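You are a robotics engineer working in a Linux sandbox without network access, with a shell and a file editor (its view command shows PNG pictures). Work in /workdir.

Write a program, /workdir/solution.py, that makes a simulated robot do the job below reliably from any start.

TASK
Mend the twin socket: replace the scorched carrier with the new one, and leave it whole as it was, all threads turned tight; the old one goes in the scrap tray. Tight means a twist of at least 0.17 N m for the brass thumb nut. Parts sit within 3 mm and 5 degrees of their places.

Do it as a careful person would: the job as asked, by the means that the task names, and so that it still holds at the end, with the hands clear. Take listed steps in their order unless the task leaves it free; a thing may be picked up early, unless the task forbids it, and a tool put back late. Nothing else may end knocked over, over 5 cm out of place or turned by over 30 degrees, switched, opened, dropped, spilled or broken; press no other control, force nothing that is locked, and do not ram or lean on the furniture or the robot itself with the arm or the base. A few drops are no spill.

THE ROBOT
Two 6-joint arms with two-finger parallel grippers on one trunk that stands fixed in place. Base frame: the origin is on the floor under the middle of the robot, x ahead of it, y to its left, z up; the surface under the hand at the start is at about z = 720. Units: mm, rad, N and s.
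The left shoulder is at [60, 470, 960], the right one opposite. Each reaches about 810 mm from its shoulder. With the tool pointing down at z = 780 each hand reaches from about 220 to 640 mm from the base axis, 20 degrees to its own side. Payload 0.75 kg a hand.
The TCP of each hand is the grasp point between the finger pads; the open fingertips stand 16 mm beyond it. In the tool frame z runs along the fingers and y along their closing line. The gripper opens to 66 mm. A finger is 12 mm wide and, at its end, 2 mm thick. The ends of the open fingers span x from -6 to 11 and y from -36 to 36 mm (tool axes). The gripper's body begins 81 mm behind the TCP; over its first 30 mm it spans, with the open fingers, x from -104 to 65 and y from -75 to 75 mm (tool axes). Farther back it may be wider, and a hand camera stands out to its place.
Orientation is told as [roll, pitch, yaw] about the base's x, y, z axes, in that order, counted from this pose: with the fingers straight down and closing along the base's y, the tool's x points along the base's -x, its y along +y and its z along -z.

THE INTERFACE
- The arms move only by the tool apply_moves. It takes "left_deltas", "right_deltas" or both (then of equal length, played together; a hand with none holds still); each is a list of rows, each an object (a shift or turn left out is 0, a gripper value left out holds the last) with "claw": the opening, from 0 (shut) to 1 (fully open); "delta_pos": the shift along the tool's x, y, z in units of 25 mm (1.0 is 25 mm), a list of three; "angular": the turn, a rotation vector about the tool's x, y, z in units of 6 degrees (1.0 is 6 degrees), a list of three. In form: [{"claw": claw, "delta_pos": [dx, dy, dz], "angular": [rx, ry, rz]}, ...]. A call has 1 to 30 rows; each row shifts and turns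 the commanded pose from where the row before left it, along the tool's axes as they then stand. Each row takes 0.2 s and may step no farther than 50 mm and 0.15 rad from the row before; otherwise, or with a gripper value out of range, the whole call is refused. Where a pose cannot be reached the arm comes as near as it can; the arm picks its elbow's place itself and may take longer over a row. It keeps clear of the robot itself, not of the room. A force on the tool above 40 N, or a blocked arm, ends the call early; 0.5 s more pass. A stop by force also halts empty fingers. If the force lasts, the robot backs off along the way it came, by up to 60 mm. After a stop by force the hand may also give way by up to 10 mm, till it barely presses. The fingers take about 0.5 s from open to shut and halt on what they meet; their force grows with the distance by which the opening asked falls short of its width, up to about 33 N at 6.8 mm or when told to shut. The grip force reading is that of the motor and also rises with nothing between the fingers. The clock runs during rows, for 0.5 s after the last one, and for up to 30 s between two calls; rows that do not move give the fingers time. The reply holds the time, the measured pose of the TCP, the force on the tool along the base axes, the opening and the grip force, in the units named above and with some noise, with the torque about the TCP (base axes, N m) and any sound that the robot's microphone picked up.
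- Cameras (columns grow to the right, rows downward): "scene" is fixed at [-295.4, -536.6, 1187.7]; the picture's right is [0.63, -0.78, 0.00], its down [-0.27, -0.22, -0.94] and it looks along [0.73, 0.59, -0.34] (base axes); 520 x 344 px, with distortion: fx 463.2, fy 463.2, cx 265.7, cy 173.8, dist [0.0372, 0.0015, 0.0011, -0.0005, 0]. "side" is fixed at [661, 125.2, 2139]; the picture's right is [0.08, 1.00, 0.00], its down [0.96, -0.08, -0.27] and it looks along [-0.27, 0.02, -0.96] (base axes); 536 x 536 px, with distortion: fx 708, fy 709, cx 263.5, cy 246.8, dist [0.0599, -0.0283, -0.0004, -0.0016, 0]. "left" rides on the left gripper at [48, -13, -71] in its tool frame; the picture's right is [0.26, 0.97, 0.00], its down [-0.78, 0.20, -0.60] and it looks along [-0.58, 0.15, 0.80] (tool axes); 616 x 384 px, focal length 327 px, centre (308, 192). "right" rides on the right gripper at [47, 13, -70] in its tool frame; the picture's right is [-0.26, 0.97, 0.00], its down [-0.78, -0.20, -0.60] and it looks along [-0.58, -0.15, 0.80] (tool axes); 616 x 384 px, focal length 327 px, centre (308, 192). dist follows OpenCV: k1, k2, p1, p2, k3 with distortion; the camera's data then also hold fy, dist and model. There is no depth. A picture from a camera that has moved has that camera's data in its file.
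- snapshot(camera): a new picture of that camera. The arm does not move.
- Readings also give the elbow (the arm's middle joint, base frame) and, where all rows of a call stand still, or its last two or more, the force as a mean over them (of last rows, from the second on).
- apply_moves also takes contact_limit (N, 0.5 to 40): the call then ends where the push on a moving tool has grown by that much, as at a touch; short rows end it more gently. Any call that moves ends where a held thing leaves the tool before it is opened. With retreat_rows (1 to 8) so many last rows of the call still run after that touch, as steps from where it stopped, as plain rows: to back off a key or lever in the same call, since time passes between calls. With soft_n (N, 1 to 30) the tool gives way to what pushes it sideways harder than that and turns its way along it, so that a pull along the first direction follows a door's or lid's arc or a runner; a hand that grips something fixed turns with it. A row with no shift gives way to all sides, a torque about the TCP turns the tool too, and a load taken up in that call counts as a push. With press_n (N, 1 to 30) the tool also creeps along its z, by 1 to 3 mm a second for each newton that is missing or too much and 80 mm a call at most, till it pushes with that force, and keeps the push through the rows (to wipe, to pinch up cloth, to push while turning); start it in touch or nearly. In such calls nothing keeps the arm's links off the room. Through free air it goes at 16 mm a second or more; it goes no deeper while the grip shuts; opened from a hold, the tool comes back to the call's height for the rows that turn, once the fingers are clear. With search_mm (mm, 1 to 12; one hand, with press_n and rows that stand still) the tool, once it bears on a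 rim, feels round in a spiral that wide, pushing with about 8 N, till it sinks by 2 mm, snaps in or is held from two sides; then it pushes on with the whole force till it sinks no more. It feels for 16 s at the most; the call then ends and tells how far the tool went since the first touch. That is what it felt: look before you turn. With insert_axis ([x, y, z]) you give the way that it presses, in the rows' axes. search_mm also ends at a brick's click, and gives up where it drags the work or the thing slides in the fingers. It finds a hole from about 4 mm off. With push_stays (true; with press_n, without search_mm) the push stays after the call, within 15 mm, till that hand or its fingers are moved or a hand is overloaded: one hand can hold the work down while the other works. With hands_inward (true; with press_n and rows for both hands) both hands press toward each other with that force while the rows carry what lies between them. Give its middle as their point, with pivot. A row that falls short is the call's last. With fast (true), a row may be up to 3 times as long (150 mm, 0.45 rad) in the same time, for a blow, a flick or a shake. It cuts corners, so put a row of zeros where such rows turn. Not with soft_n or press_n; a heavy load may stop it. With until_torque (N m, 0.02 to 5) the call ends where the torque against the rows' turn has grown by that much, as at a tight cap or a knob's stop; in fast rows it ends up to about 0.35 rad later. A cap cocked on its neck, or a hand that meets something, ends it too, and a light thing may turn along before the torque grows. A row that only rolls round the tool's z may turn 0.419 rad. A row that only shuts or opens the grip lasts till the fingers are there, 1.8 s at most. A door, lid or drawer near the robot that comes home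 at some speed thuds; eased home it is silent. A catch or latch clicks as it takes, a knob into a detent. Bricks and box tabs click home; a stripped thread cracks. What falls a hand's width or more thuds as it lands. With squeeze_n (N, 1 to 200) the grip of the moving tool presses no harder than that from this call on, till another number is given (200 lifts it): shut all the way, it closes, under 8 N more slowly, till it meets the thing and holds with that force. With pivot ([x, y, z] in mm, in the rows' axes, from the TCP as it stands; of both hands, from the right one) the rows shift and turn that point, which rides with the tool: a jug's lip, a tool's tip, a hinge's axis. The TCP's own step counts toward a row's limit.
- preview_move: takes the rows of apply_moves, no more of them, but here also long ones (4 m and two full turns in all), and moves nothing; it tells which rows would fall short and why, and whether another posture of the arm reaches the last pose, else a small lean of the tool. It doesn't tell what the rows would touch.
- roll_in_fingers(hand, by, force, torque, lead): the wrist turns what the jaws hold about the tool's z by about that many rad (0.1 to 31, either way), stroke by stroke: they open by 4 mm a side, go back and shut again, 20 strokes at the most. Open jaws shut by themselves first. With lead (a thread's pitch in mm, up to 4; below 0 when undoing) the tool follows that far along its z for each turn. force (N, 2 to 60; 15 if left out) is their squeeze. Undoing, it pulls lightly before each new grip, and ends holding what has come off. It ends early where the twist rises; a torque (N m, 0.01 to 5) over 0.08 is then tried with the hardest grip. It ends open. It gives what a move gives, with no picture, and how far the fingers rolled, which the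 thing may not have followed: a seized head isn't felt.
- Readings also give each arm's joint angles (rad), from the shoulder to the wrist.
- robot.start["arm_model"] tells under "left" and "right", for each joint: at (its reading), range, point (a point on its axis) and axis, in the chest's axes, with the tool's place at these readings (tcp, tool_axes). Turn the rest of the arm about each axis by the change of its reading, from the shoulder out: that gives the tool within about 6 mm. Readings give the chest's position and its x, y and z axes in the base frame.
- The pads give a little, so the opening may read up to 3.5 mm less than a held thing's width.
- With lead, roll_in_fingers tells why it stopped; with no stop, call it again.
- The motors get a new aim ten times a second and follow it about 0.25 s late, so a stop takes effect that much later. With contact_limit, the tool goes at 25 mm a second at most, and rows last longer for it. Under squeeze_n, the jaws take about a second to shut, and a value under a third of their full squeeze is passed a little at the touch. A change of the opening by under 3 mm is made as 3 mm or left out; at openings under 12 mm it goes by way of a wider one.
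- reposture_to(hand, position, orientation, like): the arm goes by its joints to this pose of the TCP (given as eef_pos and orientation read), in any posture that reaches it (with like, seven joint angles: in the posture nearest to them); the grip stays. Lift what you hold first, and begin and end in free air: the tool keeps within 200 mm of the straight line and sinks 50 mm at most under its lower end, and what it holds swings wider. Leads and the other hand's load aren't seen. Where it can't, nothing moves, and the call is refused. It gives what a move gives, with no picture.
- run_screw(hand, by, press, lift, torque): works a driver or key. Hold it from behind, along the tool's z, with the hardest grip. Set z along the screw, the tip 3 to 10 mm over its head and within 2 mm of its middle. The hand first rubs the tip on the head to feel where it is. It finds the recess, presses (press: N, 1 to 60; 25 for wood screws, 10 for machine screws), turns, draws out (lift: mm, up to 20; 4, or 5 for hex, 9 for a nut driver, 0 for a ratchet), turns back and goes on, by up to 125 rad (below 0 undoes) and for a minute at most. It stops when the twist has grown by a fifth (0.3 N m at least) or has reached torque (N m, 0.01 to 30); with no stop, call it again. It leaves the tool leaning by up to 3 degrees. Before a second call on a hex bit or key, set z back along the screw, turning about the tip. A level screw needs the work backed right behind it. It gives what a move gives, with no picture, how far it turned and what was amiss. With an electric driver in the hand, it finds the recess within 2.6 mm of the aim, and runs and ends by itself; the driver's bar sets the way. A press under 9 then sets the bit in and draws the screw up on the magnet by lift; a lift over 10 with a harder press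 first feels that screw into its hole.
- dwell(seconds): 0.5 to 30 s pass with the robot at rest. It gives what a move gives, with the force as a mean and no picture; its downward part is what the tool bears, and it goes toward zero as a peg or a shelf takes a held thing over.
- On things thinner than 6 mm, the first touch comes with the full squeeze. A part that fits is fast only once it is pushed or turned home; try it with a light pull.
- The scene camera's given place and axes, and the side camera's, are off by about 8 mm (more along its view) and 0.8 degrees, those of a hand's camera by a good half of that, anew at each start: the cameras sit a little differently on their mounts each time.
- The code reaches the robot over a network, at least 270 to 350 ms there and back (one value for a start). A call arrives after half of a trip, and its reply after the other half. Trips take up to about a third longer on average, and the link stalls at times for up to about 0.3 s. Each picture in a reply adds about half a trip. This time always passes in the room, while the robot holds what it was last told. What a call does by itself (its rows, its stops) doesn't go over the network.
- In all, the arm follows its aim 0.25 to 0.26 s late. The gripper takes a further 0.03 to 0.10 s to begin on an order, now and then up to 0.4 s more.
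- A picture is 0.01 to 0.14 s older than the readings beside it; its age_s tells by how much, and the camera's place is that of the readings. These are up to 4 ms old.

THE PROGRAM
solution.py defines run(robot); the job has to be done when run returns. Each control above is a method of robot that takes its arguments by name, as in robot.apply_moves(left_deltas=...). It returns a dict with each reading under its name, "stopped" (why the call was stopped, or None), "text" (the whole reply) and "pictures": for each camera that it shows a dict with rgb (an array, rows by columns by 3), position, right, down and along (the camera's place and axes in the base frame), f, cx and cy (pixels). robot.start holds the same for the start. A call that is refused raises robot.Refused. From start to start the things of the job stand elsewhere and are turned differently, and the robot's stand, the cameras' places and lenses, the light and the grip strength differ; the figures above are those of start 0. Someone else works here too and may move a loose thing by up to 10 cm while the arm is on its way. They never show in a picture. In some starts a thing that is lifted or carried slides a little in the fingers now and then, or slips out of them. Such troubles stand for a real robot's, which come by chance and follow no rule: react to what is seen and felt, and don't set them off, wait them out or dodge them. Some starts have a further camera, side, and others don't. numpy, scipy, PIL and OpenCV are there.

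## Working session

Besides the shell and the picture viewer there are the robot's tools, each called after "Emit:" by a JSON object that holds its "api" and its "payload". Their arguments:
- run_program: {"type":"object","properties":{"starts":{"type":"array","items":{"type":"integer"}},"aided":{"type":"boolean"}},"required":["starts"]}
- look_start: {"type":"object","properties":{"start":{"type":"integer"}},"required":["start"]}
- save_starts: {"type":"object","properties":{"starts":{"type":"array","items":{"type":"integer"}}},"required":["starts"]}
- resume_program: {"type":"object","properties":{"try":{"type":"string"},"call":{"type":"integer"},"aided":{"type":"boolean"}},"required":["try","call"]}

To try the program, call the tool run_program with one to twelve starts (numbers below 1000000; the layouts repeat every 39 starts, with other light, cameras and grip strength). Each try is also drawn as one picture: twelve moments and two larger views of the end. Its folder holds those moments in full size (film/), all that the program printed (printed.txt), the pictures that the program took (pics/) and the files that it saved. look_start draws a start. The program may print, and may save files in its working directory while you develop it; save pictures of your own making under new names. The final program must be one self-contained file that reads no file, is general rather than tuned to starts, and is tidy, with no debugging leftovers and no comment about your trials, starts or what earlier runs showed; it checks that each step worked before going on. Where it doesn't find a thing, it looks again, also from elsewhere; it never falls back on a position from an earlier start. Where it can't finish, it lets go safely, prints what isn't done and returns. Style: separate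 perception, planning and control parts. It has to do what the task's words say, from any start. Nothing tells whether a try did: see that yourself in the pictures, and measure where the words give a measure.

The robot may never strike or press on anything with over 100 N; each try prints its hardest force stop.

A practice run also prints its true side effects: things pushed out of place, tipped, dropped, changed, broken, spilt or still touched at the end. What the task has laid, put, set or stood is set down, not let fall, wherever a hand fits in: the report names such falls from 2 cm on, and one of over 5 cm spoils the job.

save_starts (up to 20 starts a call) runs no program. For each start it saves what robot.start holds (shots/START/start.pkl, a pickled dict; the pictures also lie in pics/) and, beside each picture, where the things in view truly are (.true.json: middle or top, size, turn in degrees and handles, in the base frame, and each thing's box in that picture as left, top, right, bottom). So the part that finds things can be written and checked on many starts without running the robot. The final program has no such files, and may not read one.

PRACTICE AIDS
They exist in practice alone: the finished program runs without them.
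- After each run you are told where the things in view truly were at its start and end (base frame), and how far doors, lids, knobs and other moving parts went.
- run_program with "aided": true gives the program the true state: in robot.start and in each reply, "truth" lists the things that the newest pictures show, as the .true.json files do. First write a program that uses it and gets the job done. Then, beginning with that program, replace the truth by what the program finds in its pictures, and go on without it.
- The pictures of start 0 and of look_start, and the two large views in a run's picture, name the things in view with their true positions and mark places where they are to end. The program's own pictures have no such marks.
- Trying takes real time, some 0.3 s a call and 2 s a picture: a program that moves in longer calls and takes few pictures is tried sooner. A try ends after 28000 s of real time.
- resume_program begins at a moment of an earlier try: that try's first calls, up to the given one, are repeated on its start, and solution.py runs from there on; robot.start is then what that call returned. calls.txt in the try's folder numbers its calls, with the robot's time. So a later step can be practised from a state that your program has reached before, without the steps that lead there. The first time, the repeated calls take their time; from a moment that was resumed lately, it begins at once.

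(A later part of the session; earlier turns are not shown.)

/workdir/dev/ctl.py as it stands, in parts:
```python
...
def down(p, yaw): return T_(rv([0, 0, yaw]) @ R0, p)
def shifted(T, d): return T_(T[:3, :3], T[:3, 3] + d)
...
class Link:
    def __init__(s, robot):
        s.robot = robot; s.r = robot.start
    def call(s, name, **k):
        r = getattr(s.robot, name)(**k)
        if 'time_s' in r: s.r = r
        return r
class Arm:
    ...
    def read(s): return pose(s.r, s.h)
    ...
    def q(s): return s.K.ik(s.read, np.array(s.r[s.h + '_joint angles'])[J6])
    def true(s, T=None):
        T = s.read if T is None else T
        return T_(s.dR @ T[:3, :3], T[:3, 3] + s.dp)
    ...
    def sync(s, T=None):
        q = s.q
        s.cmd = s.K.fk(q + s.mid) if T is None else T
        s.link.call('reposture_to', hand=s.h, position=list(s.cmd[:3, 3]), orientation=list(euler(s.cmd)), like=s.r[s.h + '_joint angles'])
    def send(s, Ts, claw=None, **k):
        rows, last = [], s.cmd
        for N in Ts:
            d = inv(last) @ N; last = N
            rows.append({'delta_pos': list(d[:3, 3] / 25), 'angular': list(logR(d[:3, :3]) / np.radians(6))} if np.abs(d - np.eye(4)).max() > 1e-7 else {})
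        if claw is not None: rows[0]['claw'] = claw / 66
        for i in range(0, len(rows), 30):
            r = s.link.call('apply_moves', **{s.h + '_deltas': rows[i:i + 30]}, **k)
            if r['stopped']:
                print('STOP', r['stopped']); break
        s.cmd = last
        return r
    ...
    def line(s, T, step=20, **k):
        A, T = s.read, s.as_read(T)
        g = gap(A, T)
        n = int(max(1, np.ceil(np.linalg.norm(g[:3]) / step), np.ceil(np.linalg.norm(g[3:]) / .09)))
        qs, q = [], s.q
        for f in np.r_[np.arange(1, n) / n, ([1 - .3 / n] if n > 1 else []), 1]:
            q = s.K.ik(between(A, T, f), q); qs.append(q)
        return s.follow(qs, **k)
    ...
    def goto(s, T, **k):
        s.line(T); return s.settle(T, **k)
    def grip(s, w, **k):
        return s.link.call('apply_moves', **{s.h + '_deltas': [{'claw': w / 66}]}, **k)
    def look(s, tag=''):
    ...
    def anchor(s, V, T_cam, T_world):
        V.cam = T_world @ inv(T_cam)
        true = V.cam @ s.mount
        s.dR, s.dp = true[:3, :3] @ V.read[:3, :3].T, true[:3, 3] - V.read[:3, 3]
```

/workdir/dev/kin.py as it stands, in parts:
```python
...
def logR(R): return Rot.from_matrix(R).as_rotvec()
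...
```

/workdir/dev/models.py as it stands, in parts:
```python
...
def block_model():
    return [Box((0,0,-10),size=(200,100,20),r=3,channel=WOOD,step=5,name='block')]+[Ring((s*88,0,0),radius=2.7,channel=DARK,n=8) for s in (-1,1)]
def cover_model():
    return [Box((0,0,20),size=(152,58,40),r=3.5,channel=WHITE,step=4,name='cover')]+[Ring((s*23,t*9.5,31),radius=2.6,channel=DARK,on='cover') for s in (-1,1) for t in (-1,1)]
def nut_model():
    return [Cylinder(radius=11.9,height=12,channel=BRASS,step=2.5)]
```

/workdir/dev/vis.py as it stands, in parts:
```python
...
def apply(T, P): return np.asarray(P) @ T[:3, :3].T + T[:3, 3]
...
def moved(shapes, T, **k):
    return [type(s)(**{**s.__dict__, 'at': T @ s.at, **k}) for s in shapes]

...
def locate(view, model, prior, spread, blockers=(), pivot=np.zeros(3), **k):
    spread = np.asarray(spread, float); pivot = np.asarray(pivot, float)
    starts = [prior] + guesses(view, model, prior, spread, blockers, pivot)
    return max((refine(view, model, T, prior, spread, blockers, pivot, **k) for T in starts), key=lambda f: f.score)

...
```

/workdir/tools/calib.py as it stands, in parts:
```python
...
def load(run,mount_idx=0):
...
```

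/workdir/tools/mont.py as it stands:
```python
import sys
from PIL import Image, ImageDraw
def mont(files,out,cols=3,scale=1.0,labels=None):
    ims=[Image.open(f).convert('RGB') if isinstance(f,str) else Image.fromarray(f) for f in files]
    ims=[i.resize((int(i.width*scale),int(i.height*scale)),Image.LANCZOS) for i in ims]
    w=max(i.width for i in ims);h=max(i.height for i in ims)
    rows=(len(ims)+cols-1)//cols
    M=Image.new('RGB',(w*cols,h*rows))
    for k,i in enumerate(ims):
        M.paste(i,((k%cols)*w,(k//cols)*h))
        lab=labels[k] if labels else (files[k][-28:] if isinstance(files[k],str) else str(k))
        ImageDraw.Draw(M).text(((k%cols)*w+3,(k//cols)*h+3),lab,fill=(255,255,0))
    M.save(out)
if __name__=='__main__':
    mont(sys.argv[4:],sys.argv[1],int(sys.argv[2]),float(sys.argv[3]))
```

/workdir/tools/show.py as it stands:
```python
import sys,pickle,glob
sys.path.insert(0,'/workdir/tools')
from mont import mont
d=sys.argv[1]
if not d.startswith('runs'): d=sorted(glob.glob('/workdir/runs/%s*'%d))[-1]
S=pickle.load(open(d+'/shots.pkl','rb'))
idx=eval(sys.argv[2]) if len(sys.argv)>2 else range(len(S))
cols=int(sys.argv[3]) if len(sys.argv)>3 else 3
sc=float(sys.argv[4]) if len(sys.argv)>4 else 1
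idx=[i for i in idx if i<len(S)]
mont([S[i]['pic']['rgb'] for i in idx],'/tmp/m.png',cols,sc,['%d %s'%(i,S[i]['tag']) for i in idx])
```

```bash
cd /workdir && head -24 runs/009_start7/printed.txt; python3 tools/show.py 009 "range(6)" 3 .7
```

```text
sync 67.9 [366.0, 250.3, 800.2] q7 -0.593 cmdq7 -0.590 F [-4.5, 2.9, -2.6] M [-0.17, -0.3, -0.07] w 40.0 0.1 None []
back 70.0 [367.1, 250.1, 801.0] q7 -2.887 cmdq7 -2.900 F [-3.7, 2.3, -1.5] M [0.1, 0.04, -0.01] w 40.0 0.1 None []
shut 71.2 [367.4, 250.1, 801.1] q7 -2.896 cmdq7 -2.900 F [3.2, -0.1, 1.0] M [0.41, 0.24, 0.13] w 23.5 33.1 None []
first 73.0 [366.5, 249.4, 801.0] q7 -2.616 cmdq7 -2.600 F [-6.1, 4.2, 0.5] M [-0.05, -0.03, -0.24] w 22.0 32.8 None []
rolled 76.7 [368.8, 249.0, 801.7] q7 2.887 cmdq7 2.899 F [3.9, -1.5, 1.0] M [-0.14, 0.08, 0.01] w 22.0 32.5 None []
pull 78.2 [365.5, 251.6, 802.2] q7 2.901 cmdq7 2.899 F [1.3, -0.5, -8.9] M [-0.22, -0.41, -0.04] w 22.0 32.9 None []
[([361.0, 257.0, 788.0], -119.0), ([400.0, 143.0, 787.0], -71.0), ([380.0, 200.0, 757.0], -71.0)]
unpull 79.9 [367.9, 250.0, 802.3] q7 2.902 cmdq7 2.899 F [2.7, 0.3, -0.7] M [0.17, 0.39, 0.01] w 22.0 32.9 None []
open 81.2 [368.9, 249.3, 802.2] q7 2.902 cmdq7 2.899 F [3.2, -2.5, -0.5] M [0.24, 0.26, -0.07] w 40.0 0.0 None []
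back 85.1 [368.6, 249.5, 802.4] q7 -2.887 cmdq7 -2.900 F [-1.5, 2.0, -1.4] M [-0.15, -0.2, 0.02] w 40.0 0.1 None []
shut 86.3 [369.3, 249.6, 802.6] q7 -2.896 cmdq7 -2.900 F [2.7, -1.0, -0.3] M [0.0, 0.08, 0.05] w 0.0 24.5 None []
first 87.8 [369.1, 249.2, 802.7] q7 -2.608 cmdq7 -2.600 F [1.1, -0.6, 0.2] M [0.07, 0.04, -0.07] w 0.0 25.9 None []
rolled 91.4 [369.7, 248.7, 803.1] q7 2.883 cmdq7 2.899 F [6.3, -3.4, 0.5] M [0.21, 0.31, 0.03] w 0.0 25.0 None []
pull 92.8 [366.9, 250.7, 805.1] q7 2.892 cmdq7 2.899 F [3.1, -2.3, -7.0] M [-0.24, -0.32, 0.0] w 0.0 25.0 None []
[([348.0, 257.0, 787.0], -123.0), ([395.0, 146.0, 786.0], -67.0), ([372.0, 201.0, 757.0], -67.0)]
unpull 94.7 [370.4, 248.2, 805.4] q7 2.892 cmdq7 2.899 F [3.4, -2.8, 2.2] M [0.2, 0.34, 0.05] w 0.0 24.8 None []
open 95.9 [370.3, 248.4, 805.2] q7 2.894 cmdq7 2.899 F [0.5, -0.3, 1.7] M [0.07, 0.12, 0.0] w 40.0 0.0 None []
back 99.8 [369.3, 247.9, 805.3] q7 -2.885 cmdq7 -2.900 F [-3.1, 2.0, -0.2] M [-0.21, -0.13, 0.05] w 40.0 0.1 None []
shut 101.0 [369.6, 248.2, 805.4] q7 -2.892 cmdq7 -2.900 F [-3.9, 2.3, 0.6] M [-0.25, -0.22, 0.06] w 0.0 25.6 None []
first 102.5 [369.6, 247.9, 805.4] q7 -2.604 cmdq7 -2.600 F [-1.2, 0.0, 0.4] M [-0.2, -0.14, 0.0] w 0.0 25.8 None []
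rolled 106.1 [369.5, 248.4, 805.3] q7 2.89 cmdq7 2.899 F [-2.2, 2.4, 1.5] M [-0.06, -0.13, -0.03] w 0.0 25.9 None []
pull 107.6 [365.8, 251.0, 805.7] q7 2.896 cmdq7 2.899 F [-3.0, 2.6, -6.5] M [-0.19, -0.35, -0.1] w 0.0 26.0 None []
[([368.0, 283.0, 787.0], -75.0), ([396.0, 167.0, 786.0], -76.0), ([382.0, 225.0, 757.0], -76.0)]
unpull 109.4 [368.6, 248.6, 806.1] q7 2.899 cmdq7 2.899 F [-3.2, 2.4, 2.9] M [0.28, 0.25, -0.06] w 0.0 26.0 None []
```

View /tmp/m.png

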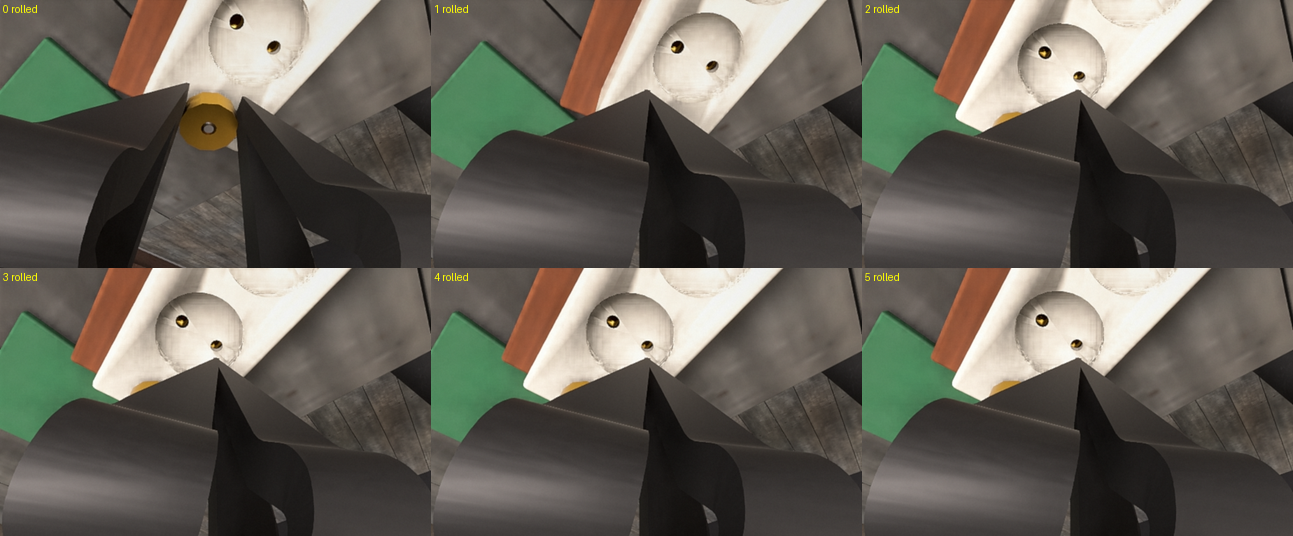

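```bash
cd /workdir && python3 - <<'EOF'
s=open('dev/ctl.py').read()
s=s.replace("""        s.robot = robot; s.r = robot.start
    def call(s, name, **k):
        r = getattr(s.robot, name)(**k)
""","""        s.robot = robot; s.r = robot.start; s.n = 0
    def __getstate__(s): return {'n': s.n}
    def call(s, name, **k):
        r = getattr(s.robot, name)(**k); s.n += 1
""")
s+='''
    def roll(s, to, dz=0, step=.4, hold=0, **k):
        a = to - s.K.ik(s.cmd, s.q)[5]; n = int(np.ceil(abs(a) / step))
        Ts = [s.cmd @ T_(rv([0, 0, -a * i / n]), (0, 0, -dz * i / n)) for i in range(1, n + 1)]
        return s.send(Ts + Ts[-1:] * hold, **k)
    def show(s, tag, *names):
        r = s.r; h = s.h
        print(tag, r['time_s'], r[h + '_eef_pos'], 'q7', r[h + '_joint angles'][6], 'F', r[h + '_ft_force'], 'Mz', r[h + '_moment'][2], 'w', s.width, r[h + '_gripper_force'], r['stopped'] or '',
              ' '.join(l for l in r['text'].split('\\n') if 'sound' in l or 'heard' in l), *[' '.join('%d' % v for v in t['centre'] + [t['yaw'], t['tilt']]) + ' |' for n in names for t in things(r, n)])
def things(r, name): return [t for t in r.get('truth', []) if t['name'] == name and 'centre' in t]
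def checkpoint(name, L, state):
    pickle.dump((L, state), open('ck_%s.pkl' % name, 'wb')); print('CHECKPOINT', name, 'call', L.n)
def restore(robot, path):
    L, state = pickle.load(open('/workdir/runs/' + path + '.pkl', 'rb')); L.robot = robot; L.r = robot.start
    return L, state
'''
open('dev/ctl.py','w').write(s)
EOF
cat > solution.py <<'EOF'
import sys; sys.path.insert(0,'/workdir/dev')
from ctl import *
def run(robot):
    L=Link(robot);A=Arm(L,'left')
    b=things(robot.start,'socket block')[0];a=np.radians(b['yaw']);B=T_(rv([0,0,a]),np.array(b['centre'])-[0,0,17])
    M=block_model()+cover_model()+moved(nut_model(),T_(p=(60,0,40)))+moved(nut_model(),T_(p=(-60,0,40)))
    def see(tag,sp):
        V=A.look(tag);f=locate(V,M,inv(V.cam)@B,sp,pivot=(0,0,40));A.anchor(V,f.T,B)
        print(tag,'%.2f'%f.share,A.dp,np.degrees(logR(A.dR)),'tool in block',apply(inv(B),A.true()[:3,3]))
    A.sync()
    at=lambda x,y,z,yaw=0:B@down([x,y,z],yaw)
    A.line(at(-60,0,110));see('first',sig(8,6,3,4))
    A.grip(40)
    A.goto(at(-60,0,72));see('hover',sig(2,2,1,1))
    A.goto(at(-60,0,58.5));see('low',sig(2,2,1,1))
    A.goto(at(-60,0,58.5))
    checkpoint('low',L,(A,B))
    N=('brass thumb nut','socket block')
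    q7=A.q[5];lo=q7-np.pi/2
    A.grip(0,squeeze_n=15);A.show('centre',*N);A.grip(40)
    A.roll(lo);A.show('back',*N)
    for k in range(5):
        A.grip(0,squeeze_n=200 if k==0 else 15);A.show('shut',*N)
        if k==0: A.roll(lo+.3,step=.1);A.show('first',*N)
        A.roll(lo+1.5*np.pi);A.show('rolled',*N)
        A.grip(40)
        A.roll(lo);A.show('back',*N)
        V=A.look('back')
        checkpoint('s%d'%k,L,(A,B))
EOF
```

```text
(no output)
```

Emit:
{"api": "run_program", "payload": {"starts": [7], "aided": true}}

```text
start 7: the program ran to its end; ended at 71 s after 38 calls; force stops 0; side effects: none; picture: runs/010_start7/film.png
truly, at the start (base frame, mm): socket block middle [381.0, 194.0, 757.0], turned -73.0 degrees; new carrier middle [344.0, 386.0, 734.0], turned -21.0 degrees; socket cover middle [381.0, 194.0, 760.0], turned -73.0 degrees; contact bar middle [390.0, 197.0, 758.0], turned -73.0 degrees; brass thumb nut middle [364.0, 252.0, 786.0], turned -73.0 degrees; brass thumb nut middle [398.0, 137.0, 786.0], turned -73.0 degrees; scrap tray top [413.0, -138.0, 724.0], turned -72.0 degrees; spares board middle [392.0, 383.0, 723.0], turned -92.0 degrees; clothes peg middle [410.0, 30.0, 725.0], turned -85.0 degrees; scrap tray middle [413.0, -138.0, 734.0], turned -72.0 degrees; leaflet middle [626.0, 345.0, 853.0], turned -93.0 degrees; tape drawer middle [403.0, 331.0, 606.0], slid to 0.0 (shut 0.0, open 260.0); cream plug of the power strip middle [685.0, -35.0, 743.0], turned -139.0 degrees; tool drawer middle [403.0, -206.0, 606.0], slid to 0.0 (shut 0.0, open 260.0)
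truly, at the end (base frame, mm): socket block middle [383.0, 192.0, 757.0], turned -74.0 degrees; new carrier middle [344.0, 386.0, 734.0], turned -21.0 degrees; socket cover middle [383.0, 192.0, 760.0], turned -74.0 degrees; contact bar middle [374.0, 190.0, 758.0], turned -74.0 degrees; contact bar middle [392.0, 195.0, 758.0], turned -74.0 degrees; brass thumb nut middle [366.0, 250.0, 790.0], turned 174.0 degrees; brass thumb nut middle [400.0, 134.0, 786.0], turned -74.0 degrees; scrap tray top [413.0, -138.0, 724.0], turned -72.0 degrees; spares board middle [392.0, 383.0, 723.0], turned -92.0 degrees; tape drawer middle [403.0, 331.0, 606.0], slid to 0.0 (shut 0.0, open 260.0); clothes peg middle [410.0, 30.0, 725.0], turned -85.0 degrees; leaflet middle [626.0, 345.0, 853.0], turned -93.0 degrees; scrap tray middle [413.0, -138.0, 734.0], turned -72.0 degrees; cream plug of the power strip middle [685.0, -35.0, 743.0], turned -139.0 degrees; tool drawer middle [403.0, -206.0, 606.0], slid to 0.0 (shut 0.0, open 260.0)
truly, parts that move: tape drawer slides from 0 (shut) to 260 (open) mm: 0 at the start, 0 to 0 on the way, 0 at the end; tool drawer slides from 0 (shut) to 260 (open) mm: 0 at the start, 0 to 0 on the way, 0 at the end
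3 F [-4.3, 3.3, 2.1] Mz 0.04 w 40.3 0.1   364 252 786 -73 0 | 398 137 786 -73 0 | 381 194 757 -73 0 |
shut 19.1 [365.9, 250.7, 800.7] q7 -2.159 F [-2.4, 0.9, 2.3] Mz 0.0 w 23.8 33.3   364 251 786 -73 0 | 399 136 786 -73 0 | 382 193 757 -73 0 |
first 20.5 [366.0, 250.7, 800.8] q7 -1.869 F [-6.4, 5.7, 1.2] Mz -0.19 w 23.8 33.2   365 251 786 -57 0 | 399 136 786 -73 0 | 382 193 757 -73 0 |
rolled 23.8 [366.0, 249.8, 801.2] q7 2.545 F [-3.2, 3.8, 0.4] Mz 0.01 w 23.8 32.9   365 251 787 -165 0 | 399 136 786 -74 0 | 382 193 757 -74 0 |
back 28.3 [366.8, 249.2, 801.1] q7 -2.138 F [-2.3, 1.9, 2.8] Mz 0.05 w 40.0 0.0   365 251 787 -164 0 | 399 136 786 -74 0 | 382 193 757 -74 0 |
CHECKPOINT s0 call 18
shut 30.9 [366.9, 249.8, 801.0] q7 -2.149 F [-0.1, 0.1, 4.4] Mz -0.07 w 24.4 12.6   365 250 787 -165 0 | 399 135 786 -74 0 | 382 192 757 -74 0 |
rolled 34.2 [366.6, 248.5, 801.2] q7 2.541 F [-2.1, 1.1, 1.6] Mz 0.01 w 24.4 12.2   366 249 788 103 0 | 400 134 786 -74 0 | 383 192 757 -74 0 |
back 38.8 [367.5, 249.9, 800.9] q7 -2.143 F [-0.3, 0.4, 2.4] Mz 0.04 w 40.3 0.1   366 249 788 103 0 | 400 134 786 -74 0 | 383 192 757 -74 0 |
CHECKPOINT s1 call 23
shut 41.2 [367.7, 249.8, 800.9] q7 -2.149 F [-2.8, 2.8, 2.0] Mz 0.03 w 24.1 12.3   366 250 788 103 0 | 399 134 786 -74 0 | 383 192 757 -74 0 |
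rolled 44.9 [366.7, 247.9, 801.0] q7 2.557 F [-2.9, 1.3, 1.2] Mz -0.06 w 22.6 15.4   365 250 789 0 0 | 399 135 786 -73 0 | 382 193 757 -73 0 |
back 49.6 [367.6, 249.7, 800.8] q7 -2.152 F [-4.9, 3.5, 0.3] Mz 0.07 w 39.7 0.1   365 250 789 0 0 | 399 135 786 -73 0 | 382 193 757 -73 0 |
CHECKPOINT s2 call 28
shut 52.2 [368.0, 250.6, 800.9] q7 -2.154 F [3.7, -2.1, 3.1] Mz -0.01 w 22.6 15.9   365 250 789 0 0 | 399 135 786 -73 0 | 382 193 757 -73 0 |
rolled 55.5 [367.5, 248.1, 801.1] q7 2.539 F [0.1, -1.1, 0.4] Mz -0.05 w 22.6 16.1   366 250 789 -95 0 | 400 134 786 -74 0 | 383 192 757 -74 0 |
back 60.1 [367.6, 249.2, 800.8] q7 -2.147 F [1.6, -1.6, 1.6] Mz 0.1 w 40.6 0.0   366 250 789 -94 0 | 400 134 786 -74 0 | 383 192 757 -74 0 |
CHECKPOINT s3 call 33
shut 62.7 [367.9, 249.6, 800.8] q7 -2.149 F [0.3, 2.2, 1.2] Mz 0.01 w 22.6 12.8   366 250 789 -94 0 | 400 134 786 -74 0 | 383 192 757 -74 0 |
rolled 66.1 [367.5, 248.8, 801.0] q7 2.545 F [0.4, 0.0, 1.9] Mz -0.07 w 22.6 12.5   366 250 790 174 0 | 400 134 786 -74 0 | 383 192 757 -74 0 |
back 70.7 [367.7, 249.4, 800.7] q7 -2.147 F [-2.5, 1.8, 0.9] Mz 0.07 w 39.7 0.0   366 250 790 174 0 | 400 134 786 -74 0 | 383 192 757 -74 0 |
CHECKPOINT s4 call 38
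```

```bash
cd /workdir && cat > solution.py <<'EOF'
import sys; sys.path.insert(0,'/workdir/dev')
from ctl import *
def run(robot):
    L,(A,B)=restore(robot,'010_start7/ck_s4')
    N=('brass thumb nut',)
    lo=A.K.ik(A.cmd,A.q)[5]
    A.line(shifted(A.true(),Z*3));A.show('up',*N)
    for k in range(5,15):
        A.grip(0,squeeze_n=15)
        A.roll(lo+1.5*np.pi,dz=.75);A.show('rolled',*N)
        A.grip(34)
        A.roll(lo);A.show('back',*N)
        if k%2:V=A.look('back%d'%k)
        checkpoint('s%d'%k,L,(A,B))
EOF
```

```text
(no output)
```

Emit:
{"api": "resume_program", "payload": {"try": "010_start7", "call": 38, "aided": true}}

```text
start 7: the program ran to its end; ended at 171 s after 46 calls; force stops 0; side effects: none; picture: runs/011_start7/film.png
truly, at the start (base frame, mm): socket block middle [381.0, 194.0, 757.0], turned -73.0 degrees; new carrier middle [344.0, 386.0, 734.0], turned -21.0 degrees; socket cover middle [381.0, 194.0, 760.0], turned -73.0 degrees; contact bar middle [390.0, 197.0, 758.0], turned -73.0 degrees; brass thumb nut middle [364.0, 252.0, 786.0], turned -73.0 degrees; brass thumb nut middle [398.0, 137.0, 786.0], turned -73.0 degrees; scrap tray top [413.0, -138.0, 724.0], turned -72.0 degrees; spares board middle [392.0, 383.0, 723.0], turned -92.0 degrees; clothes peg middle [410.0, 30.0, 725.0], turned -85.0 degrees; scrap tray middle [413.0, -138.0, 734.0], turned -72.0 degrees; leaflet middle [626.0, 345.0, 853.0], turned -93.0 degrees; tape drawer middle [403.0, 331.0, 606.0], slid to 0.0 (shut 0.0, open 260.0); cream plug of the power strip middle [685.0, -35.0, 743.0], turned -139.0 degrees; tool drawer middle [403.0, -206.0, 606.0], slid to 0.0 (shut 0.0, open 260.0)
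truly, at the end (base frame, mm): socket block middle [389.0, 186.0, 757.0], turned -74.0 degrees; new carrier middle [344.0, 386.0, 734.0], turned -21.0 degrees; socket cover middle [389.0, 186.0, 760.0], turned -74.0 degrees; contact bar middle [379.0, 185.0, 758.0], turned -74.0 degrees; contact bar middle [397.0, 190.0, 758.0], turned -74.0 degrees; brass thumb nut middle [373.0, 244.0, 792.0], turned 25.0 degrees; brass thumb nut middle [405.0, 128.0, 786.0], turned -74.0 degrees; scrap tray top [413.0, -138.0, 724.0], turned -72.0 degrees; spares board middle [392.0, 383.0, 723.0], turned -92.0 degrees; tape drawer middle [403.0, 331.0, 606.0], slid to 0.0 (shut 0.0, open 260.0); clothes peg middle [410.0, 30.0, 725.0], turned -85.0 degrees; leaflet middle [626.0, 345.0, 853.0], turned -93.0 degrees; scrap tray middle [413.0, -138.0, 734.0], turned -72.0 degrees; cream plug of the power strip middle [685.0, -35.0, 743.0], turned -139.0 degrees; tool drawer middle [403.0, -206.0, 606.0], slid to 0.0 (shut 0.0, open 260.0)
truly, parts that move: tape drawer slides from 0 (shut) to 260 (open) mm: 0 at the start, 0 to 0 on the way, 0 at the end; tool drawer slides from 0 (shut) to 260 (open) mm: 0 at the start, 0 to 0 on the way, 0 at the end
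0.0, 805.0] q7 -2.136 F [3.1, -1.9, -4.7] Mz 0.05 w 33.6 0.1   365 250 792 -6 0 | 400 136 786 -73 0 |
CHECKPOINT s6 call 48
rolled 97.1 [366.4, 250.5, 805.7] q7 2.546 F [1.8, -1.3, -1.1] Mz -0.03 w 22.6 12.6   365 250 792 -96 0 | 400 136 786 -73 0 |
back 101.7 [366.8, 250.3, 806.6] q7 -2.14 F [5.7, -4.5, -3.7] Mz -0.02 w 33.6 0.0   365 251 792 -96 0 | 400 136 786 -73 0 |
CHECKPOINT s7 call 53
rolled 107.4 [366.3, 249.7, 807.4] q7 2.552 F [5.5, -4.3, -0.5] Mz 0.06 w 22.6 12.7   365 250 793 173 2 | 400 135 786 -73 0 |
back 111.9 [366.1, 250.3, 808.1] q7 -2.14 F [3.4, -2.7, -4.3] Mz 0.06 w 33.6 0.1   365 250 792 174 0 | 400 135 786 -73 0 |
CHECKPOINT s8 call 57
rolled 117.2 [366.4, 250.2, 809.1] q7 2.552 F [4.9, -4.5, 0.5] Mz 0.03 w 22.6 12.7   365 250 793 83 2 | 400 135 786 -73 0 |
back 121.7 [366.5, 250.0, 809.8] q7 -2.135 F [3.8, -1.3, -4.7] Mz 0.04 w 33.6 0.1   365 250 792 84 0 | 400 135 786 -73 0 |
CHECKPOINT s9 call 62
rolled 127.1 [366.3, 250.3, 810.4] q7 2.55 F [6.0, -2.7, -0.5] Mz 0.06 w 22.6 12.7   365 250 793 -7 2 | 400 135 786 -73 0 |
back 131.6 [366.4, 250.7, 811.3] q7 -2.138 F [0.2, -0.2, -4.2] Mz 0.09 w 33.6 0.0   365 250 792 -7 0 | 400 135 786 -73 0 |
CHECKPOINT s10 call 66
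rolled 136.5 [366.6, 249.4, 811.7] q7 2.543 F [3.6, -1.9, 0.4] Mz -0.1 w 22.6 12.4   365 250 793 -97 2 | 400 135 786 -73 0 |
back 141.0 [366.5, 250.2, 812.5] q7 -2.133 F [-0.3, 1.8, -4.0] Mz 0.08 w 33.6 0.1   365 250 792 -96 0 | 400 135 786 -73 0 |
CHECKPOINT s11 call 71
rolled 146.5 [366.8, 249.9, 813.3] q7 2.546 F [4.4, -3.7, 0.0] Mz -0.05 w 22.6 13.4   365 250 793 173 2 | 400 135 786 -73 0 |
back 151.1 [367.1, 250.3, 813.8] q7 -2.143 F [2.2, -2.1, -3.1] Mz 0.0 w 33.6 0.1   365 250 792 173 0 | 400 135 786 -73 0 |
CHECKPOINT s12 call 75
STOP stopped in row 10 (left hand): the held thing left the tool; the commanded pose is now the measured one
rolled 155.5 [367.0, 250.9, 815.6] q7 1.485 F [0.5, 1.1, -0.5] Mz -0.06 w 8.7 3.4 stopped in row 10 (left hand): the held thing left the tool; the commanded pose is now the measured one  370 246 793 24 9 | 403 131 786 -74 0 |
back 160.0 [366.2, 250.0, 816.1] q7 -3.012 F [0.4, -1.0, 0.3] Mz 0.52 w 33.9 0.0   373 244 792 25 0 | 405 128 786 -74 0 |
CHECKPOINT s13 call 80
rolled 166.3 [366.2, 249.1, 815.9] q7 1.642 F [1.5, -0.6, 0.0] Mz -0.07 w 0.0 14.4   373 244 792 25 0 | 405 128 786 -74 0 |
back 170.9 [365.8, 249.0, 815.9] q7 -3.012 F [0.8, -1.1, -0.1] Mz 0.45 w 33.9 0.1   373 244 792 25 0 | 405 128 786 -74 0 |
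CHECKPOINT s14 call 84
```

```bash
cd /workdir && grep -v CHECK runs/011_start7/printed.txt | cut -c1-130; python3 tools/show.py 011 "range(6)" 3 .7
```

```text
up 72.4 [366.7, 250.4, 801.7] q7 -2.147 F [6.8, -6.2, -6.9] Mz -0.07 w 39.7 0.0   366 250 790 174 0 | 400 134 786 -74 0 |
rolled 77.7 [366.2, 250.8, 802.9] q7 2.548 F [1.9, -0.5, 0.4] Mz 0.0 w 22.6 12.3   365 251 791 84 0 | 400 136 786 -73 0 |
back 82.2 [366.0, 250.3, 803.5] q7 -2.136 F [6.2, -4.6, -4.1] Mz 0.0 w 33.6 0.0   365 251 791 85 0 | 400 136 786 -73 0 |
rolled 87.7 [366.4, 250.6, 804.4] q7 2.541 F [4.5, -2.8, -0.7] Mz -0.04 w 22.6 12.7   365 250 792 -6 0 | 400 136 786 -73 0 |
back 92.2 [366.1, 250.0, 805.0] q7 -2.136 F [3.1, -1.9, -4.7] Mz 0.05 w 33.6 0.1   365 250 792 -6 0 | 400 136 786 -73 0 |
rolled 97.1 [366.4, 250.5, 805.7] q7 2.546 F [1.8, -1.3, -1.1] Mz -0.03 w 22.6 12.6   365 250 792 -96 0 | 400 136 786 -73 0 |
back 101.7 [366.8, 250.3, 806.6] q7 -2.14 F [5.7, -4.5, -3.7] Mz -0.02 w 33.6 0.0   365 251 792 -96 0 | 400 136 786 -73 0 |
rolled 107.4 [366.3, 249.7, 807.4] q7 2.552 F [5.5, -4.3, -0.5] Mz 0.06 w 22.6 12.7   365 250 793 173 2 | 400 135 786 -73 0 |
back 111.9 [366.1, 250.3, 808.1] q7 -2.14 F [3.4, -2.7, -4.3] Mz 0.06 w 33.6 0.1   365 250 792 174 0 | 400 135 786 -73 0 |
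rolled 117.2 [366.4, 250.2, 809.1] q7 2.552 F [4.9, -4.5, 0.5] Mz 0.03 w 22.6 12.7   365 250 793 83 2 | 400 135 786 -73 0 |
back 121.7 [366.5, 250.0, 809.8] q7 -2.135 F [3.8, -1.3, -4.7] Mz 0.04 w 33.6 0.1   365 250 792 84 0 | 400 135 786 -73 0 |
rolled 127.1 [366.3, 250.3, 810.4] q7 2.55 F [6.0, -2.7, -0.5] Mz 0.06 w 22.6 12.7   365 250 793 -7 2 | 400 135 786 -73 0 |
back 131.6 [366.4, 250.7, 811.3] q7 -2.138 F [0.2, -0.2, -4.2] Mz 0.09 w 33.6 0.0   365 250 792 -7 0 | 400 135 786 -73 0 |
rolled 136.5 [366.6, 249.4, 811.7] q7 2.543 F [3.6, -1.9, 0.4] Mz -0.1 w 22.6 12.4   365 250 793 -97 2 | 400 135 786 -73 0 |
back 141.0 [366.5, 250.2, 812.5] q7 -2.133 F [-0.3, 1.8, -4.0] Mz 0.08 w 33.6 0.1   365 250 792 -96 0 | 400 135 786 -73 0 |
rolled 146.5 [366.8, 249.9, 813.3] q7 2.546 F [4.4, -3.7, 0.0] Mz -0.05 w 22.6 13.4   365 250 793 173 2 | 400 135 786 -73 0 |
back 151.1 [367.1, 250.3, 813.8] q7 -2.143 F [2.2, -2.1, -3.1] Mz 0.0 w 33.6 0.1   365 250 792 173 0 | 400 135 786 -73 0 |
STOP stopped in row 10 (left hand): the held thing left the tool; the commanded pose is now the measured one
rolled 155.5 [367.0, 250.9, 815.6] q7 1.485 F [0.5, 1.1, -0.5] Mz -0.06 w 8.7 3.4 stopped in row 10 (left hand): the held thing le
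back 160.0 [366.2, 250.0, 816.1] q7 -3.012 F [0.4, -1.0, 0.3] Mz 0.52 w 33.9 0.0   373 244 792 25 0 | 405 128 786 -74 0 |
rolled 166.3 [366.2, 249.1, 815.9] q7 1.642 F [1.5, -0.6, 0.0] Mz -0.07 w 0.0 14.4   373 244 792 25 0 | 405 128 786 -74 0 |
back 170.9 [365.8, 249.0, 815.9] q7 -3.012 F [0.8, -1.1, -0.1] Mz 0.45 w 33.9 0.1   373 244 792 25 0 | 405 128 786 -74 0 |
```

View /tmp/m.png

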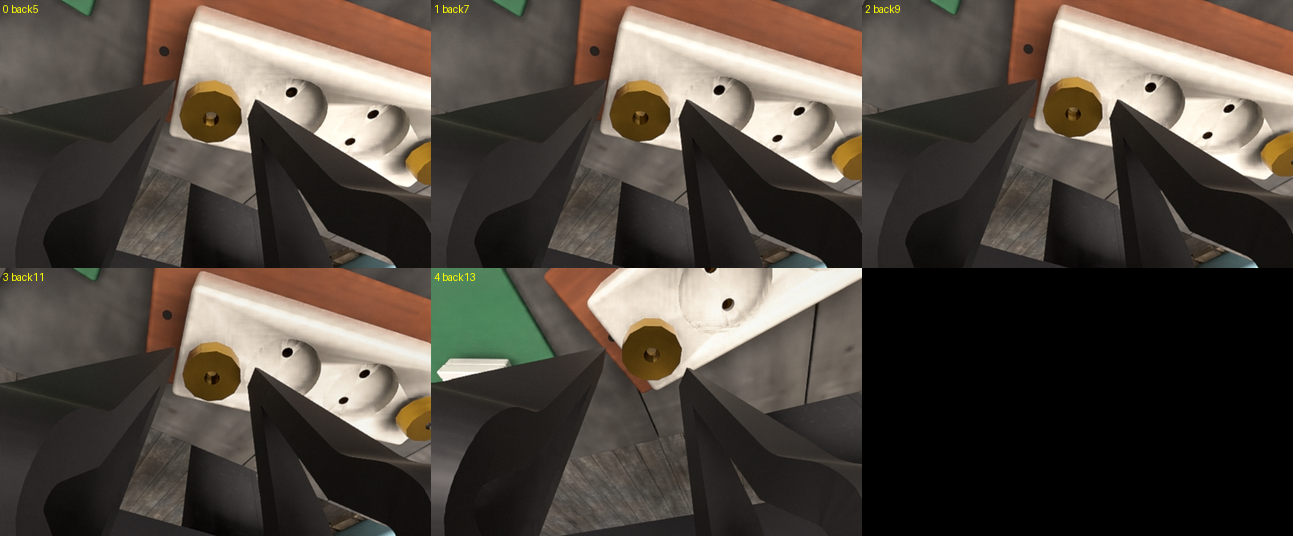

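View /workdir/shots/7/pics/000_side.png

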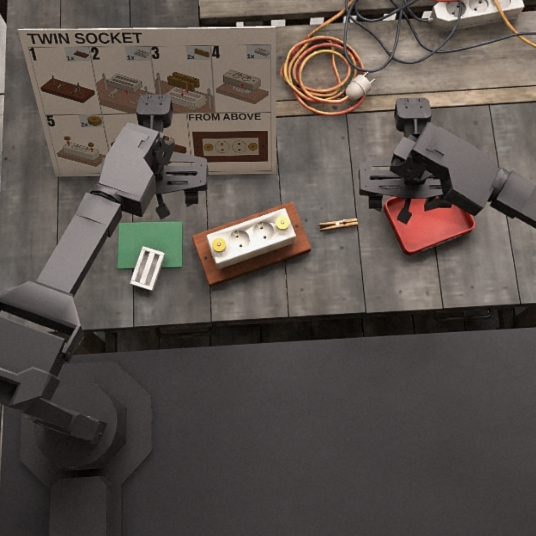

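```bash
cd /workdir && python3 - <<'EOF'
s=open('dev/ctl.py').read()
s=s.replace("""                print('STOP', r['stopped']); break
        s.cmd = last""","""                print('STOP', r['stopped']); last = s.read; break
        s.cmd = last""")
open('dev/ctl.py','w').write(s)
EOF
cat > solution.py <<'EOF'
import sys; sys.path.insert(0,'/workdir/dev')
from ctl import *
def tp(t,dz=0): return T_(rv([0,0,np.radians(t['yaw'])]),np.array(t['centre'])+[0,0,dz])
def run(robot):
    L,(A,B)=restore(robot,'011_start7/ck_s8')
    N=('brass thumb nut',)
    up=lambda d,**k:A.line(shifted(A.true(),Z*d),**k)
    def blk(): return tp(things(L.r,'socket block')[0],-17)
    def park(x,y,tag):
        A.grip(0,squeeze_n=15);h=A.true()[2,3]-786;print('h',h)
        up(12,step=3);A.show('lift',*N);up(30);A.look(tag+' lifted')
        A.line(down([x,y,830],-1.27));A.goto(down([x,y,722+h],-1.27),xy=2);A.show('down',*N);A.look(tag+' down');A.grip(40);up(30);A.look(tag+' parked');A.show('parked',*N);up(70)
    park(465,290,'n1')
    B=blk();at=lambda x,y,z,yaw=0:B@down([x,y,z],yaw)
    M=block_model()+cover_model()+moved(nut_model(),T_(p=(60,0,40)))
    def see(tag,sp):
        V=A.look(tag);f=locate(V,M,inv(V.cam)@B,sp,pivot=(0,0,40));A.anchor(V,f.T,B)
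        print(tag,'%.2f'%f.share,A.dp,np.degrees(logR(A.dR)),'tool in block',apply(inv(B),A.true()[:3,3]))
    A.goto(at(60,0,80),xy=2);see('hover',sig(4,4,1,2))
    A.goto(at(60,0,58.5));see('low',sig(2,2,1,1))
    A.goto(at(60,0,58.5))
    lo=A.q[5]-np.pi/2
    A.grip(0,squeeze_n=15);A.grip(34);A.roll(lo)
    for k in range(9):
        A.grip(0,squeeze_n=200 if k==0 else 15)
        if k==0: A.roll(lo+.3,step=.1);A.show('first',*N)
        A.roll(lo+1.5*np.pi,dz=.7);A.show('rolled',*N)
        A.grip(34)
        A.roll(lo)
    park(465,240,'n2')
    checkpoint('nuts',L,(A,B))
    B=blk();M=block_model()+cover_model()
    A.grip(66,squeeze_n=200)
    A.goto(at(0,0,90),xy=2);see('cover hover',sig(4,4,1,2))
    A.goto(at(0,0,62));see('cover hover',sig(2,2,1,1))
    A.goto(at(0,0,62))
    A.goto(at(0,0,36));see('cover low',sig(2,2,1,1));A.show('low','socket cover')
    A.grip(0,squeeze_n=30);A.show('shut','socket cover')
    for i in range(4): up(15,step=3);A.show('lift','socket cover','socket block')
    A.look('cover up');up(20)
    A.line(down([480,90,850],-1.27));A.goto(down([480,90,757],-1.27),xy=2);A.show('down','socket cover');A.grip(66);up(60);A.look('cover parked');up(40)
    checkpoint('cover',L,(A,B))
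    B=blk()
    for x,y,z,yaw in [(0,0,110,0),(30,0,85,0),(0,0,75,0),(0,30,85,np.pi/2),(0,0,70,np.pi/2),(-30,0,85,np.pi)]:
        A.line(at(x,y,z,yaw));A.look('inside')
    print(L.r['truth'])
EOF
```

```text
(no output)
```

Emit:
{"api": "resume_program", "payload": {"try": "011_start7", "call": 57, "aided": true}}

```text
start 7: the program crashed; ended at 318 s after 110 calls; force stops 1, the hardest at 40 N; side effects: socket cover is still touched; picture: runs/012_start7/film.png
truly, at the start (base frame, mm): socket block middle [381.0, 194.0, 757.0], turned -73.0 degrees; new carrier middle [344.0, 386.0, 734.0], turned -21.0 degrees; socket cover middle [381.0, 194.0, 760.0], turned -73.0 degrees; contact bar middle [390.0, 197.0, 758.0], turned -73.0 degrees; brass thumb nut middle [364.0, 252.0, 786.0], turned -73.0 degrees; brass thumb nut middle [398.0, 137.0, 786.0], turned -73.0 degrees; scrap tray top [413.0, -138.0, 724.0], turned -72.0 degrees; spares board middle [392.0, 383.0, 723.0], turned -92.0 degrees; clothes peg middle [410.0, 30.0, 725.0], turned -85.0 degrees; scrap tray middle [413.0, -138.0, 734.0], turned -72.0 degrees; leaflet middle [626.0, 345.0, 853.0], turned -93.0 degrees; tape drawer middle [403.0, 331.0, 606.0], slid to 0.0 (shut 0.0, open 260.0); cream plug of the power strip middle [685.0, -35.0, 743.0], turned -139.0 degrees; tool drawer middle [403.0, -206.0, 606.0], slid to 0.0 (shut 0.0, open 260.0)
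truly, at the end (base frame, mm): socket block middle [381.0, 192.0, 757.0], turned -73.0 degrees; new carrier middle [344.0, 386.0, 734.0], turned -21.0 degrees; socket cover middle [484.0, 87.0, 754.0], turned -73.0 degrees; contact bar middle [371.0, 190.0, 758.0], turned -73.0 degrees; contact bar middle [389.0, 196.0, 758.0], turned -73.0 degrees; brass thumb nut middle [466.0, 291.0, 726.0], turned -97.0 degrees; brass thumb nut middle [464.0, 240.0, 726.0], turned -97.0 degrees; scorched carrier middle [381.0, 192.0, 748.0], turned -73.0 degrees; scrap tray top [413.0, -138.0, 724.0], turned -72.0 degrees; clothes peg middle [410.0, 30.0, 725.0], turned -85.0 degrees; cream plug of the power strip middle [685.0, -35.0, 743.0], turned -139.0 degrees; scrap tray middle [413.0, -138.0, 734.0], turned -72.0 degrees; leaflet middle [626.0, 345.0, 853.0], turned -93.0 degrees; tape drawer middle [403.0, 331.0, 606.0], slid to 0.0 (shut 0.0, open 260.0); spares board middle [392.0, 383.0, 723.0], turned -92.0 degrees; tool drawer middle [403.0, -206.0, 606.0], slid to 0.0 (shut 0.0, open 260.0)
truly, parts that move: tape drawer slides from 0 (shut) to 260 (open) mm: 0 at the start, 0 to 0 on the way, 0 at the end; tool drawer slides from 0 (shut) to 260 (open) mm: 0 at the start, 0 to 0 on the way, 0 at the end
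0.92 [-1.58  0.54  0.08] [-1.23 -0.05 -4.01] tool in block [ 1.19 -2.12 91.08]
cover hover 0.89 [-1.35  0.52  0.12] [-1.18 -0.17 -3.93] tool in block [-0.23  0.01 61.52]
cover low 0.84 [-1.07  0.78 -0.18] [-1.11  0.18 -3.84] tool in block [-0.33  0.24 35.62]
low 287.8 [382.2, 190.6, 775.8] q7 -0.469 F [2.6, -2.9, -2.9] Mz 0.0 w 65.5 0.1   381 192 760 -73 0 |
shut 290.2 [381.7, 190.5, 776.0] q7 -0.475 F [4.6, -2.1, 0.6] Mz 0.02 w 57.1 33.6   381 192 760 -73 0 |
lift 292.5 [381.6, 190.0, 790.2] q7 -0.473 F [-1.5, 1.4, -8.5] Mz 0.08 w 57.1 32.5   381 191 774 -73 0 | 381 191 757 -73 0 |
lift 294.8 [381.6, 190.2, 804.4] q7 -0.473 F [-1.7, 1.8, -9.5] Mz -0.02 w 57.1 33.0   380 191 788 -73 0 | 381 191 757 -73 0 |
lift 297.0 [381.3, 190.2, 818.7] q7 -0.473 F [-1.2, 1.4, -7.5] Mz 0.01 w 57.1 33.3   380 191 803 -73 0 | 381 191 757 -73 0 |
lift 299.3 [381.6, 189.9, 833.8] q7 -0.473 F [-1.2, 2.3, -9.1] Mz 0.0 w 57.1 32.8   380 191 818 -73 0 | 381 191 757 -73 0 |
STOP stopped in row 4 (left hand): the force on the tool passed its limit at 40 N (the readings are from after the stop); the commanded pose is now the measured one
Traceback (most recent call last):
  File "solution.py", line 41, in run
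    A.line(down([480,90,850],-1.27));A.goto(down([480,90,757],-1.27),xy=2);A.show('down','socket cover');A.grip(66);up(60);A.look('cover parked');up(40)
                                     ~~~~~~^^^^^^^^^^^^^^^^^^^^^^^^^^^^^^^
  File "/workdir/dev/ctl.py", line 115, in goto
    s.line(T); return s.settle(T, **k)
                      ~~~~~~~~^^^^^^^^
  File "/workdir/dev/ctl.py", line 112, in settle
    s.follow([q + best[1] * .9], hold=2, ease=.6, still=1e-6, **k)
    ~~~~~~~~^^^^^^^^^^^^^^^^^^^^^^^^^^^^^^^^^^^^^^^^^^^^^^^^^^^^^^
  File "/workdir/dev/ctl.py", line 87, in follow
    r = s.send(Ts, **k)
  File "/workdir/dev/ctl.py", line 57, in send
    r = s.link.call('apply_moves', **{s.h + '_deltas': rows[i:i + 30]}, **k)
  File "/workdir/dev/ctl.py", line 15, in call
    r = getattr(s.robot, name)(**k); s.n += 1
Refused: row 1 steps farther than a row can; nothing moved
```

```bash
cd /workdir && head -40 runs/012_start7/printed.txt | cut -c1-170; python3 tools/show.py 012 "range(12)" 3 .7
```

```text
h 21.030983712714033
lift 116.0 [365.3, 251.0, 821.4] q7 -2.149 F [-1.8, 1.1, -8.1] Mz 0.08 w 22.6 13.2   364 251 806 174 0 | 400 135 786 -73 0 |
down 127.0 [466.3, 289.8, 744.0] q7 -0.785 F [1.0, 0.5, 2.9] Mz -0.05 w 22.6 12.8   466 290 728 -97 2 | 400 135 786 -73 0 |
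parked 130.4 [465.1, 290.4, 769.0] q7 -0.785 F [5.3, -2.8, -7.5] Mz -0.02 w 39.7 0.1   466 291 726 -97 0 | 400 135 786 -73 0 |
hover 0.87 [-0.69  2.05  0.59] [-1.47 -0.1  -3.78] tool in block [59.52  1.26 82.29]
low 0.75 [-0.64  1.99  0.12] [-1.75 -0.3  -4.02] tool in block [60.1  -0.12 57.12]
first 169.4 [401.2, 133.4, 798.9] q7 -1.689 F [6.1, -5.7, -1.5] Mz -0.1 w 23.8 32.8   466 291 726 -97 0 | 400 134 786 -57 0 |
rolled 172.7 [400.5, 133.1, 799.4] q7 2.717 F [4.6, -2.7, -2.6] Mz -0.05 w 23.8 33.3   466 291 726 -97 0 | 400 134 787 -164 0 |
rolled 181.7 [400.4, 133.0, 800.5] q7 2.717 F [4.0, -5.0, 0.1] Mz 0.05 w 24.4 13.1   466 291 726 -97 0 | 399 134 788 104 0 |
rolled 190.8 [400.4, 133.1, 801.9] q7 2.723 F [7.1, -6.2, -1.3] Mz 0.01 w 24.1 12.4   466 291 726 -97 0 | 399 134 789 11 0 |
rolled 200.8 [399.9, 133.2, 803.2] q7 2.728 F [5.0, -5.4, -3.7] Mz -0.06 w 22.6 12.7   466 291 726 -97 0 | 398 136 789 -92 0 |
rolled 210.2 [400.0, 132.0, 804.6] q7 2.717 F [-2.0, 0.1, -4.9] Mz -0.05 w 22.6 13.2   466 291 726 -97 0 | 399 134 790 173 0 |
rolled 219.6 [400.0, 132.1, 806.2] q7 2.716 F [-6.3, 6.4, -3.8] Mz -0.04 w 22.6 12.7   466 291 726 -97 0 | 399 134 791 82 0 |
rolled 229.1 [400.5, 131.1, 807.2] q7 2.717 F [4.9, -5.8, -2.0] Mz -0.04 w 22.6 12.6   466 291 726 -97 0 | 399 134 792 -8 0 |
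rolled 238.6 [400.1, 133.0, 808.7] q7 2.721 F [0.5, -2.1, -2.9] Mz -0.08 w 22.6 12.3   466 291 726 -97 0 | 399 134 792 -97 0 |
rolled 248.1 [400.3, 132.7, 809.9] q7 2.724 F [1.7, -2.2, -0.1] Mz 0.01 w 22.6 12.5   466 291 726 -97 0 | 399 134 793 172 2 |
h 24.423584547001838
lift 256.3 [400.4, 134.0, 826.2] q7 -1.983 F [-2.3, 2.0, -6.9] Mz -0.03 w 22.6 13.4   466 291 726 -97 0 | 399 134 808 173 0 |
down 265.6 [465.2, 239.0, 746.4] q7 -0.648 F [-0.3, 0.6, 3.6] Mz 0.06 w 22.6 12.6   466 291 726 -97 0 | 465 239 729 -96 2 |
parked 269.0 [464.3, 239.6, 774.8] q7 -0.649 F [7.4, -3.9, -6.8] Mz -0.03 w 39.7 0.1   466 291 726 -97 0 | 464 240 726 -97 0 |
CHECKPOINT nuts call 138
cover hover 0.92 [-1.58  0.54  0.08] [-1.23 -0.05 -4.01] tool in block [ 1.19 -2.12 91.08]
cover hover 0.89 [-1.35  0.52  0.12] [-1.18 -0.17 -3.93] tool in block [-0.23  0.01 61.52]
cover low 0.84 [-1.07  0.78 -0.18] [-1.11  0.18 -3.84] tool in block [-0.33  0.24 35.62]
low 287.8 [382.2, 190.6, 775.8] q7 -0.469 F [2.6, -2.9, -2.9] Mz 0.0 w 65.5 0.1   381 192 760 -73 0 |
shut 290.2 [381.7, 190.5, 776.0] q7 -0.475 F [4.6, -2.1, 0.6] Mz 0.02 w 57.1 33.6   381 192 760 -73 0 |
lift 292.5 [381.6, 190.0, 790.2] q7 -0.473 F [-1.5, 1.4, -8.5] Mz 0.08 w 57.1 32.5   381 191 774 -73 0 | 381 191 757 -73 0 |
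lift 294.8 [381.6, 190.2, 804.4] q7 -0.473 F [-1.7, 1.8, -9.5] Mz -0.02 w 57.1 33.0   380 191 788 -73 0 | 381 191 757 -73 0 |
lift 297.0 [381.3, 190.2, 818.7] q7 -0.473 F [-1.2, 1.4, -7.5] Mz 0.01 w 57.1 33.3   380 191 803 -73 0 | 381 191 757 -73 0 |
lift 299.3 [381.6, 189.9, 833.8] q7 -0.473 F [-1.2, 2.3, -9.1] Mz 0.0 w 57.1 32.8   380 191 818 -73 0 | 381 191 757 -73 0 |
STOP stopped in row 4 (left hand): the force on the tool passed its limit at 40 N (the readings are from after the stop); the commanded pose is now the measured one
Traceback (most recent call last):
  File "solution.py", line 41, in run
    A.line(down([480,90,850],-1.27));A.goto(down([480,90,757],-1.27),xy=2);A.show('down','socket cover');A.grip(66);up(60);A.look('cover parked');up(40)
                                     ~~~~~~^^^^^^^^^^^^^^^^^^^^^^^^^^^^^^^
  File "/workdir/dev/ctl.py", line 115, in goto
```

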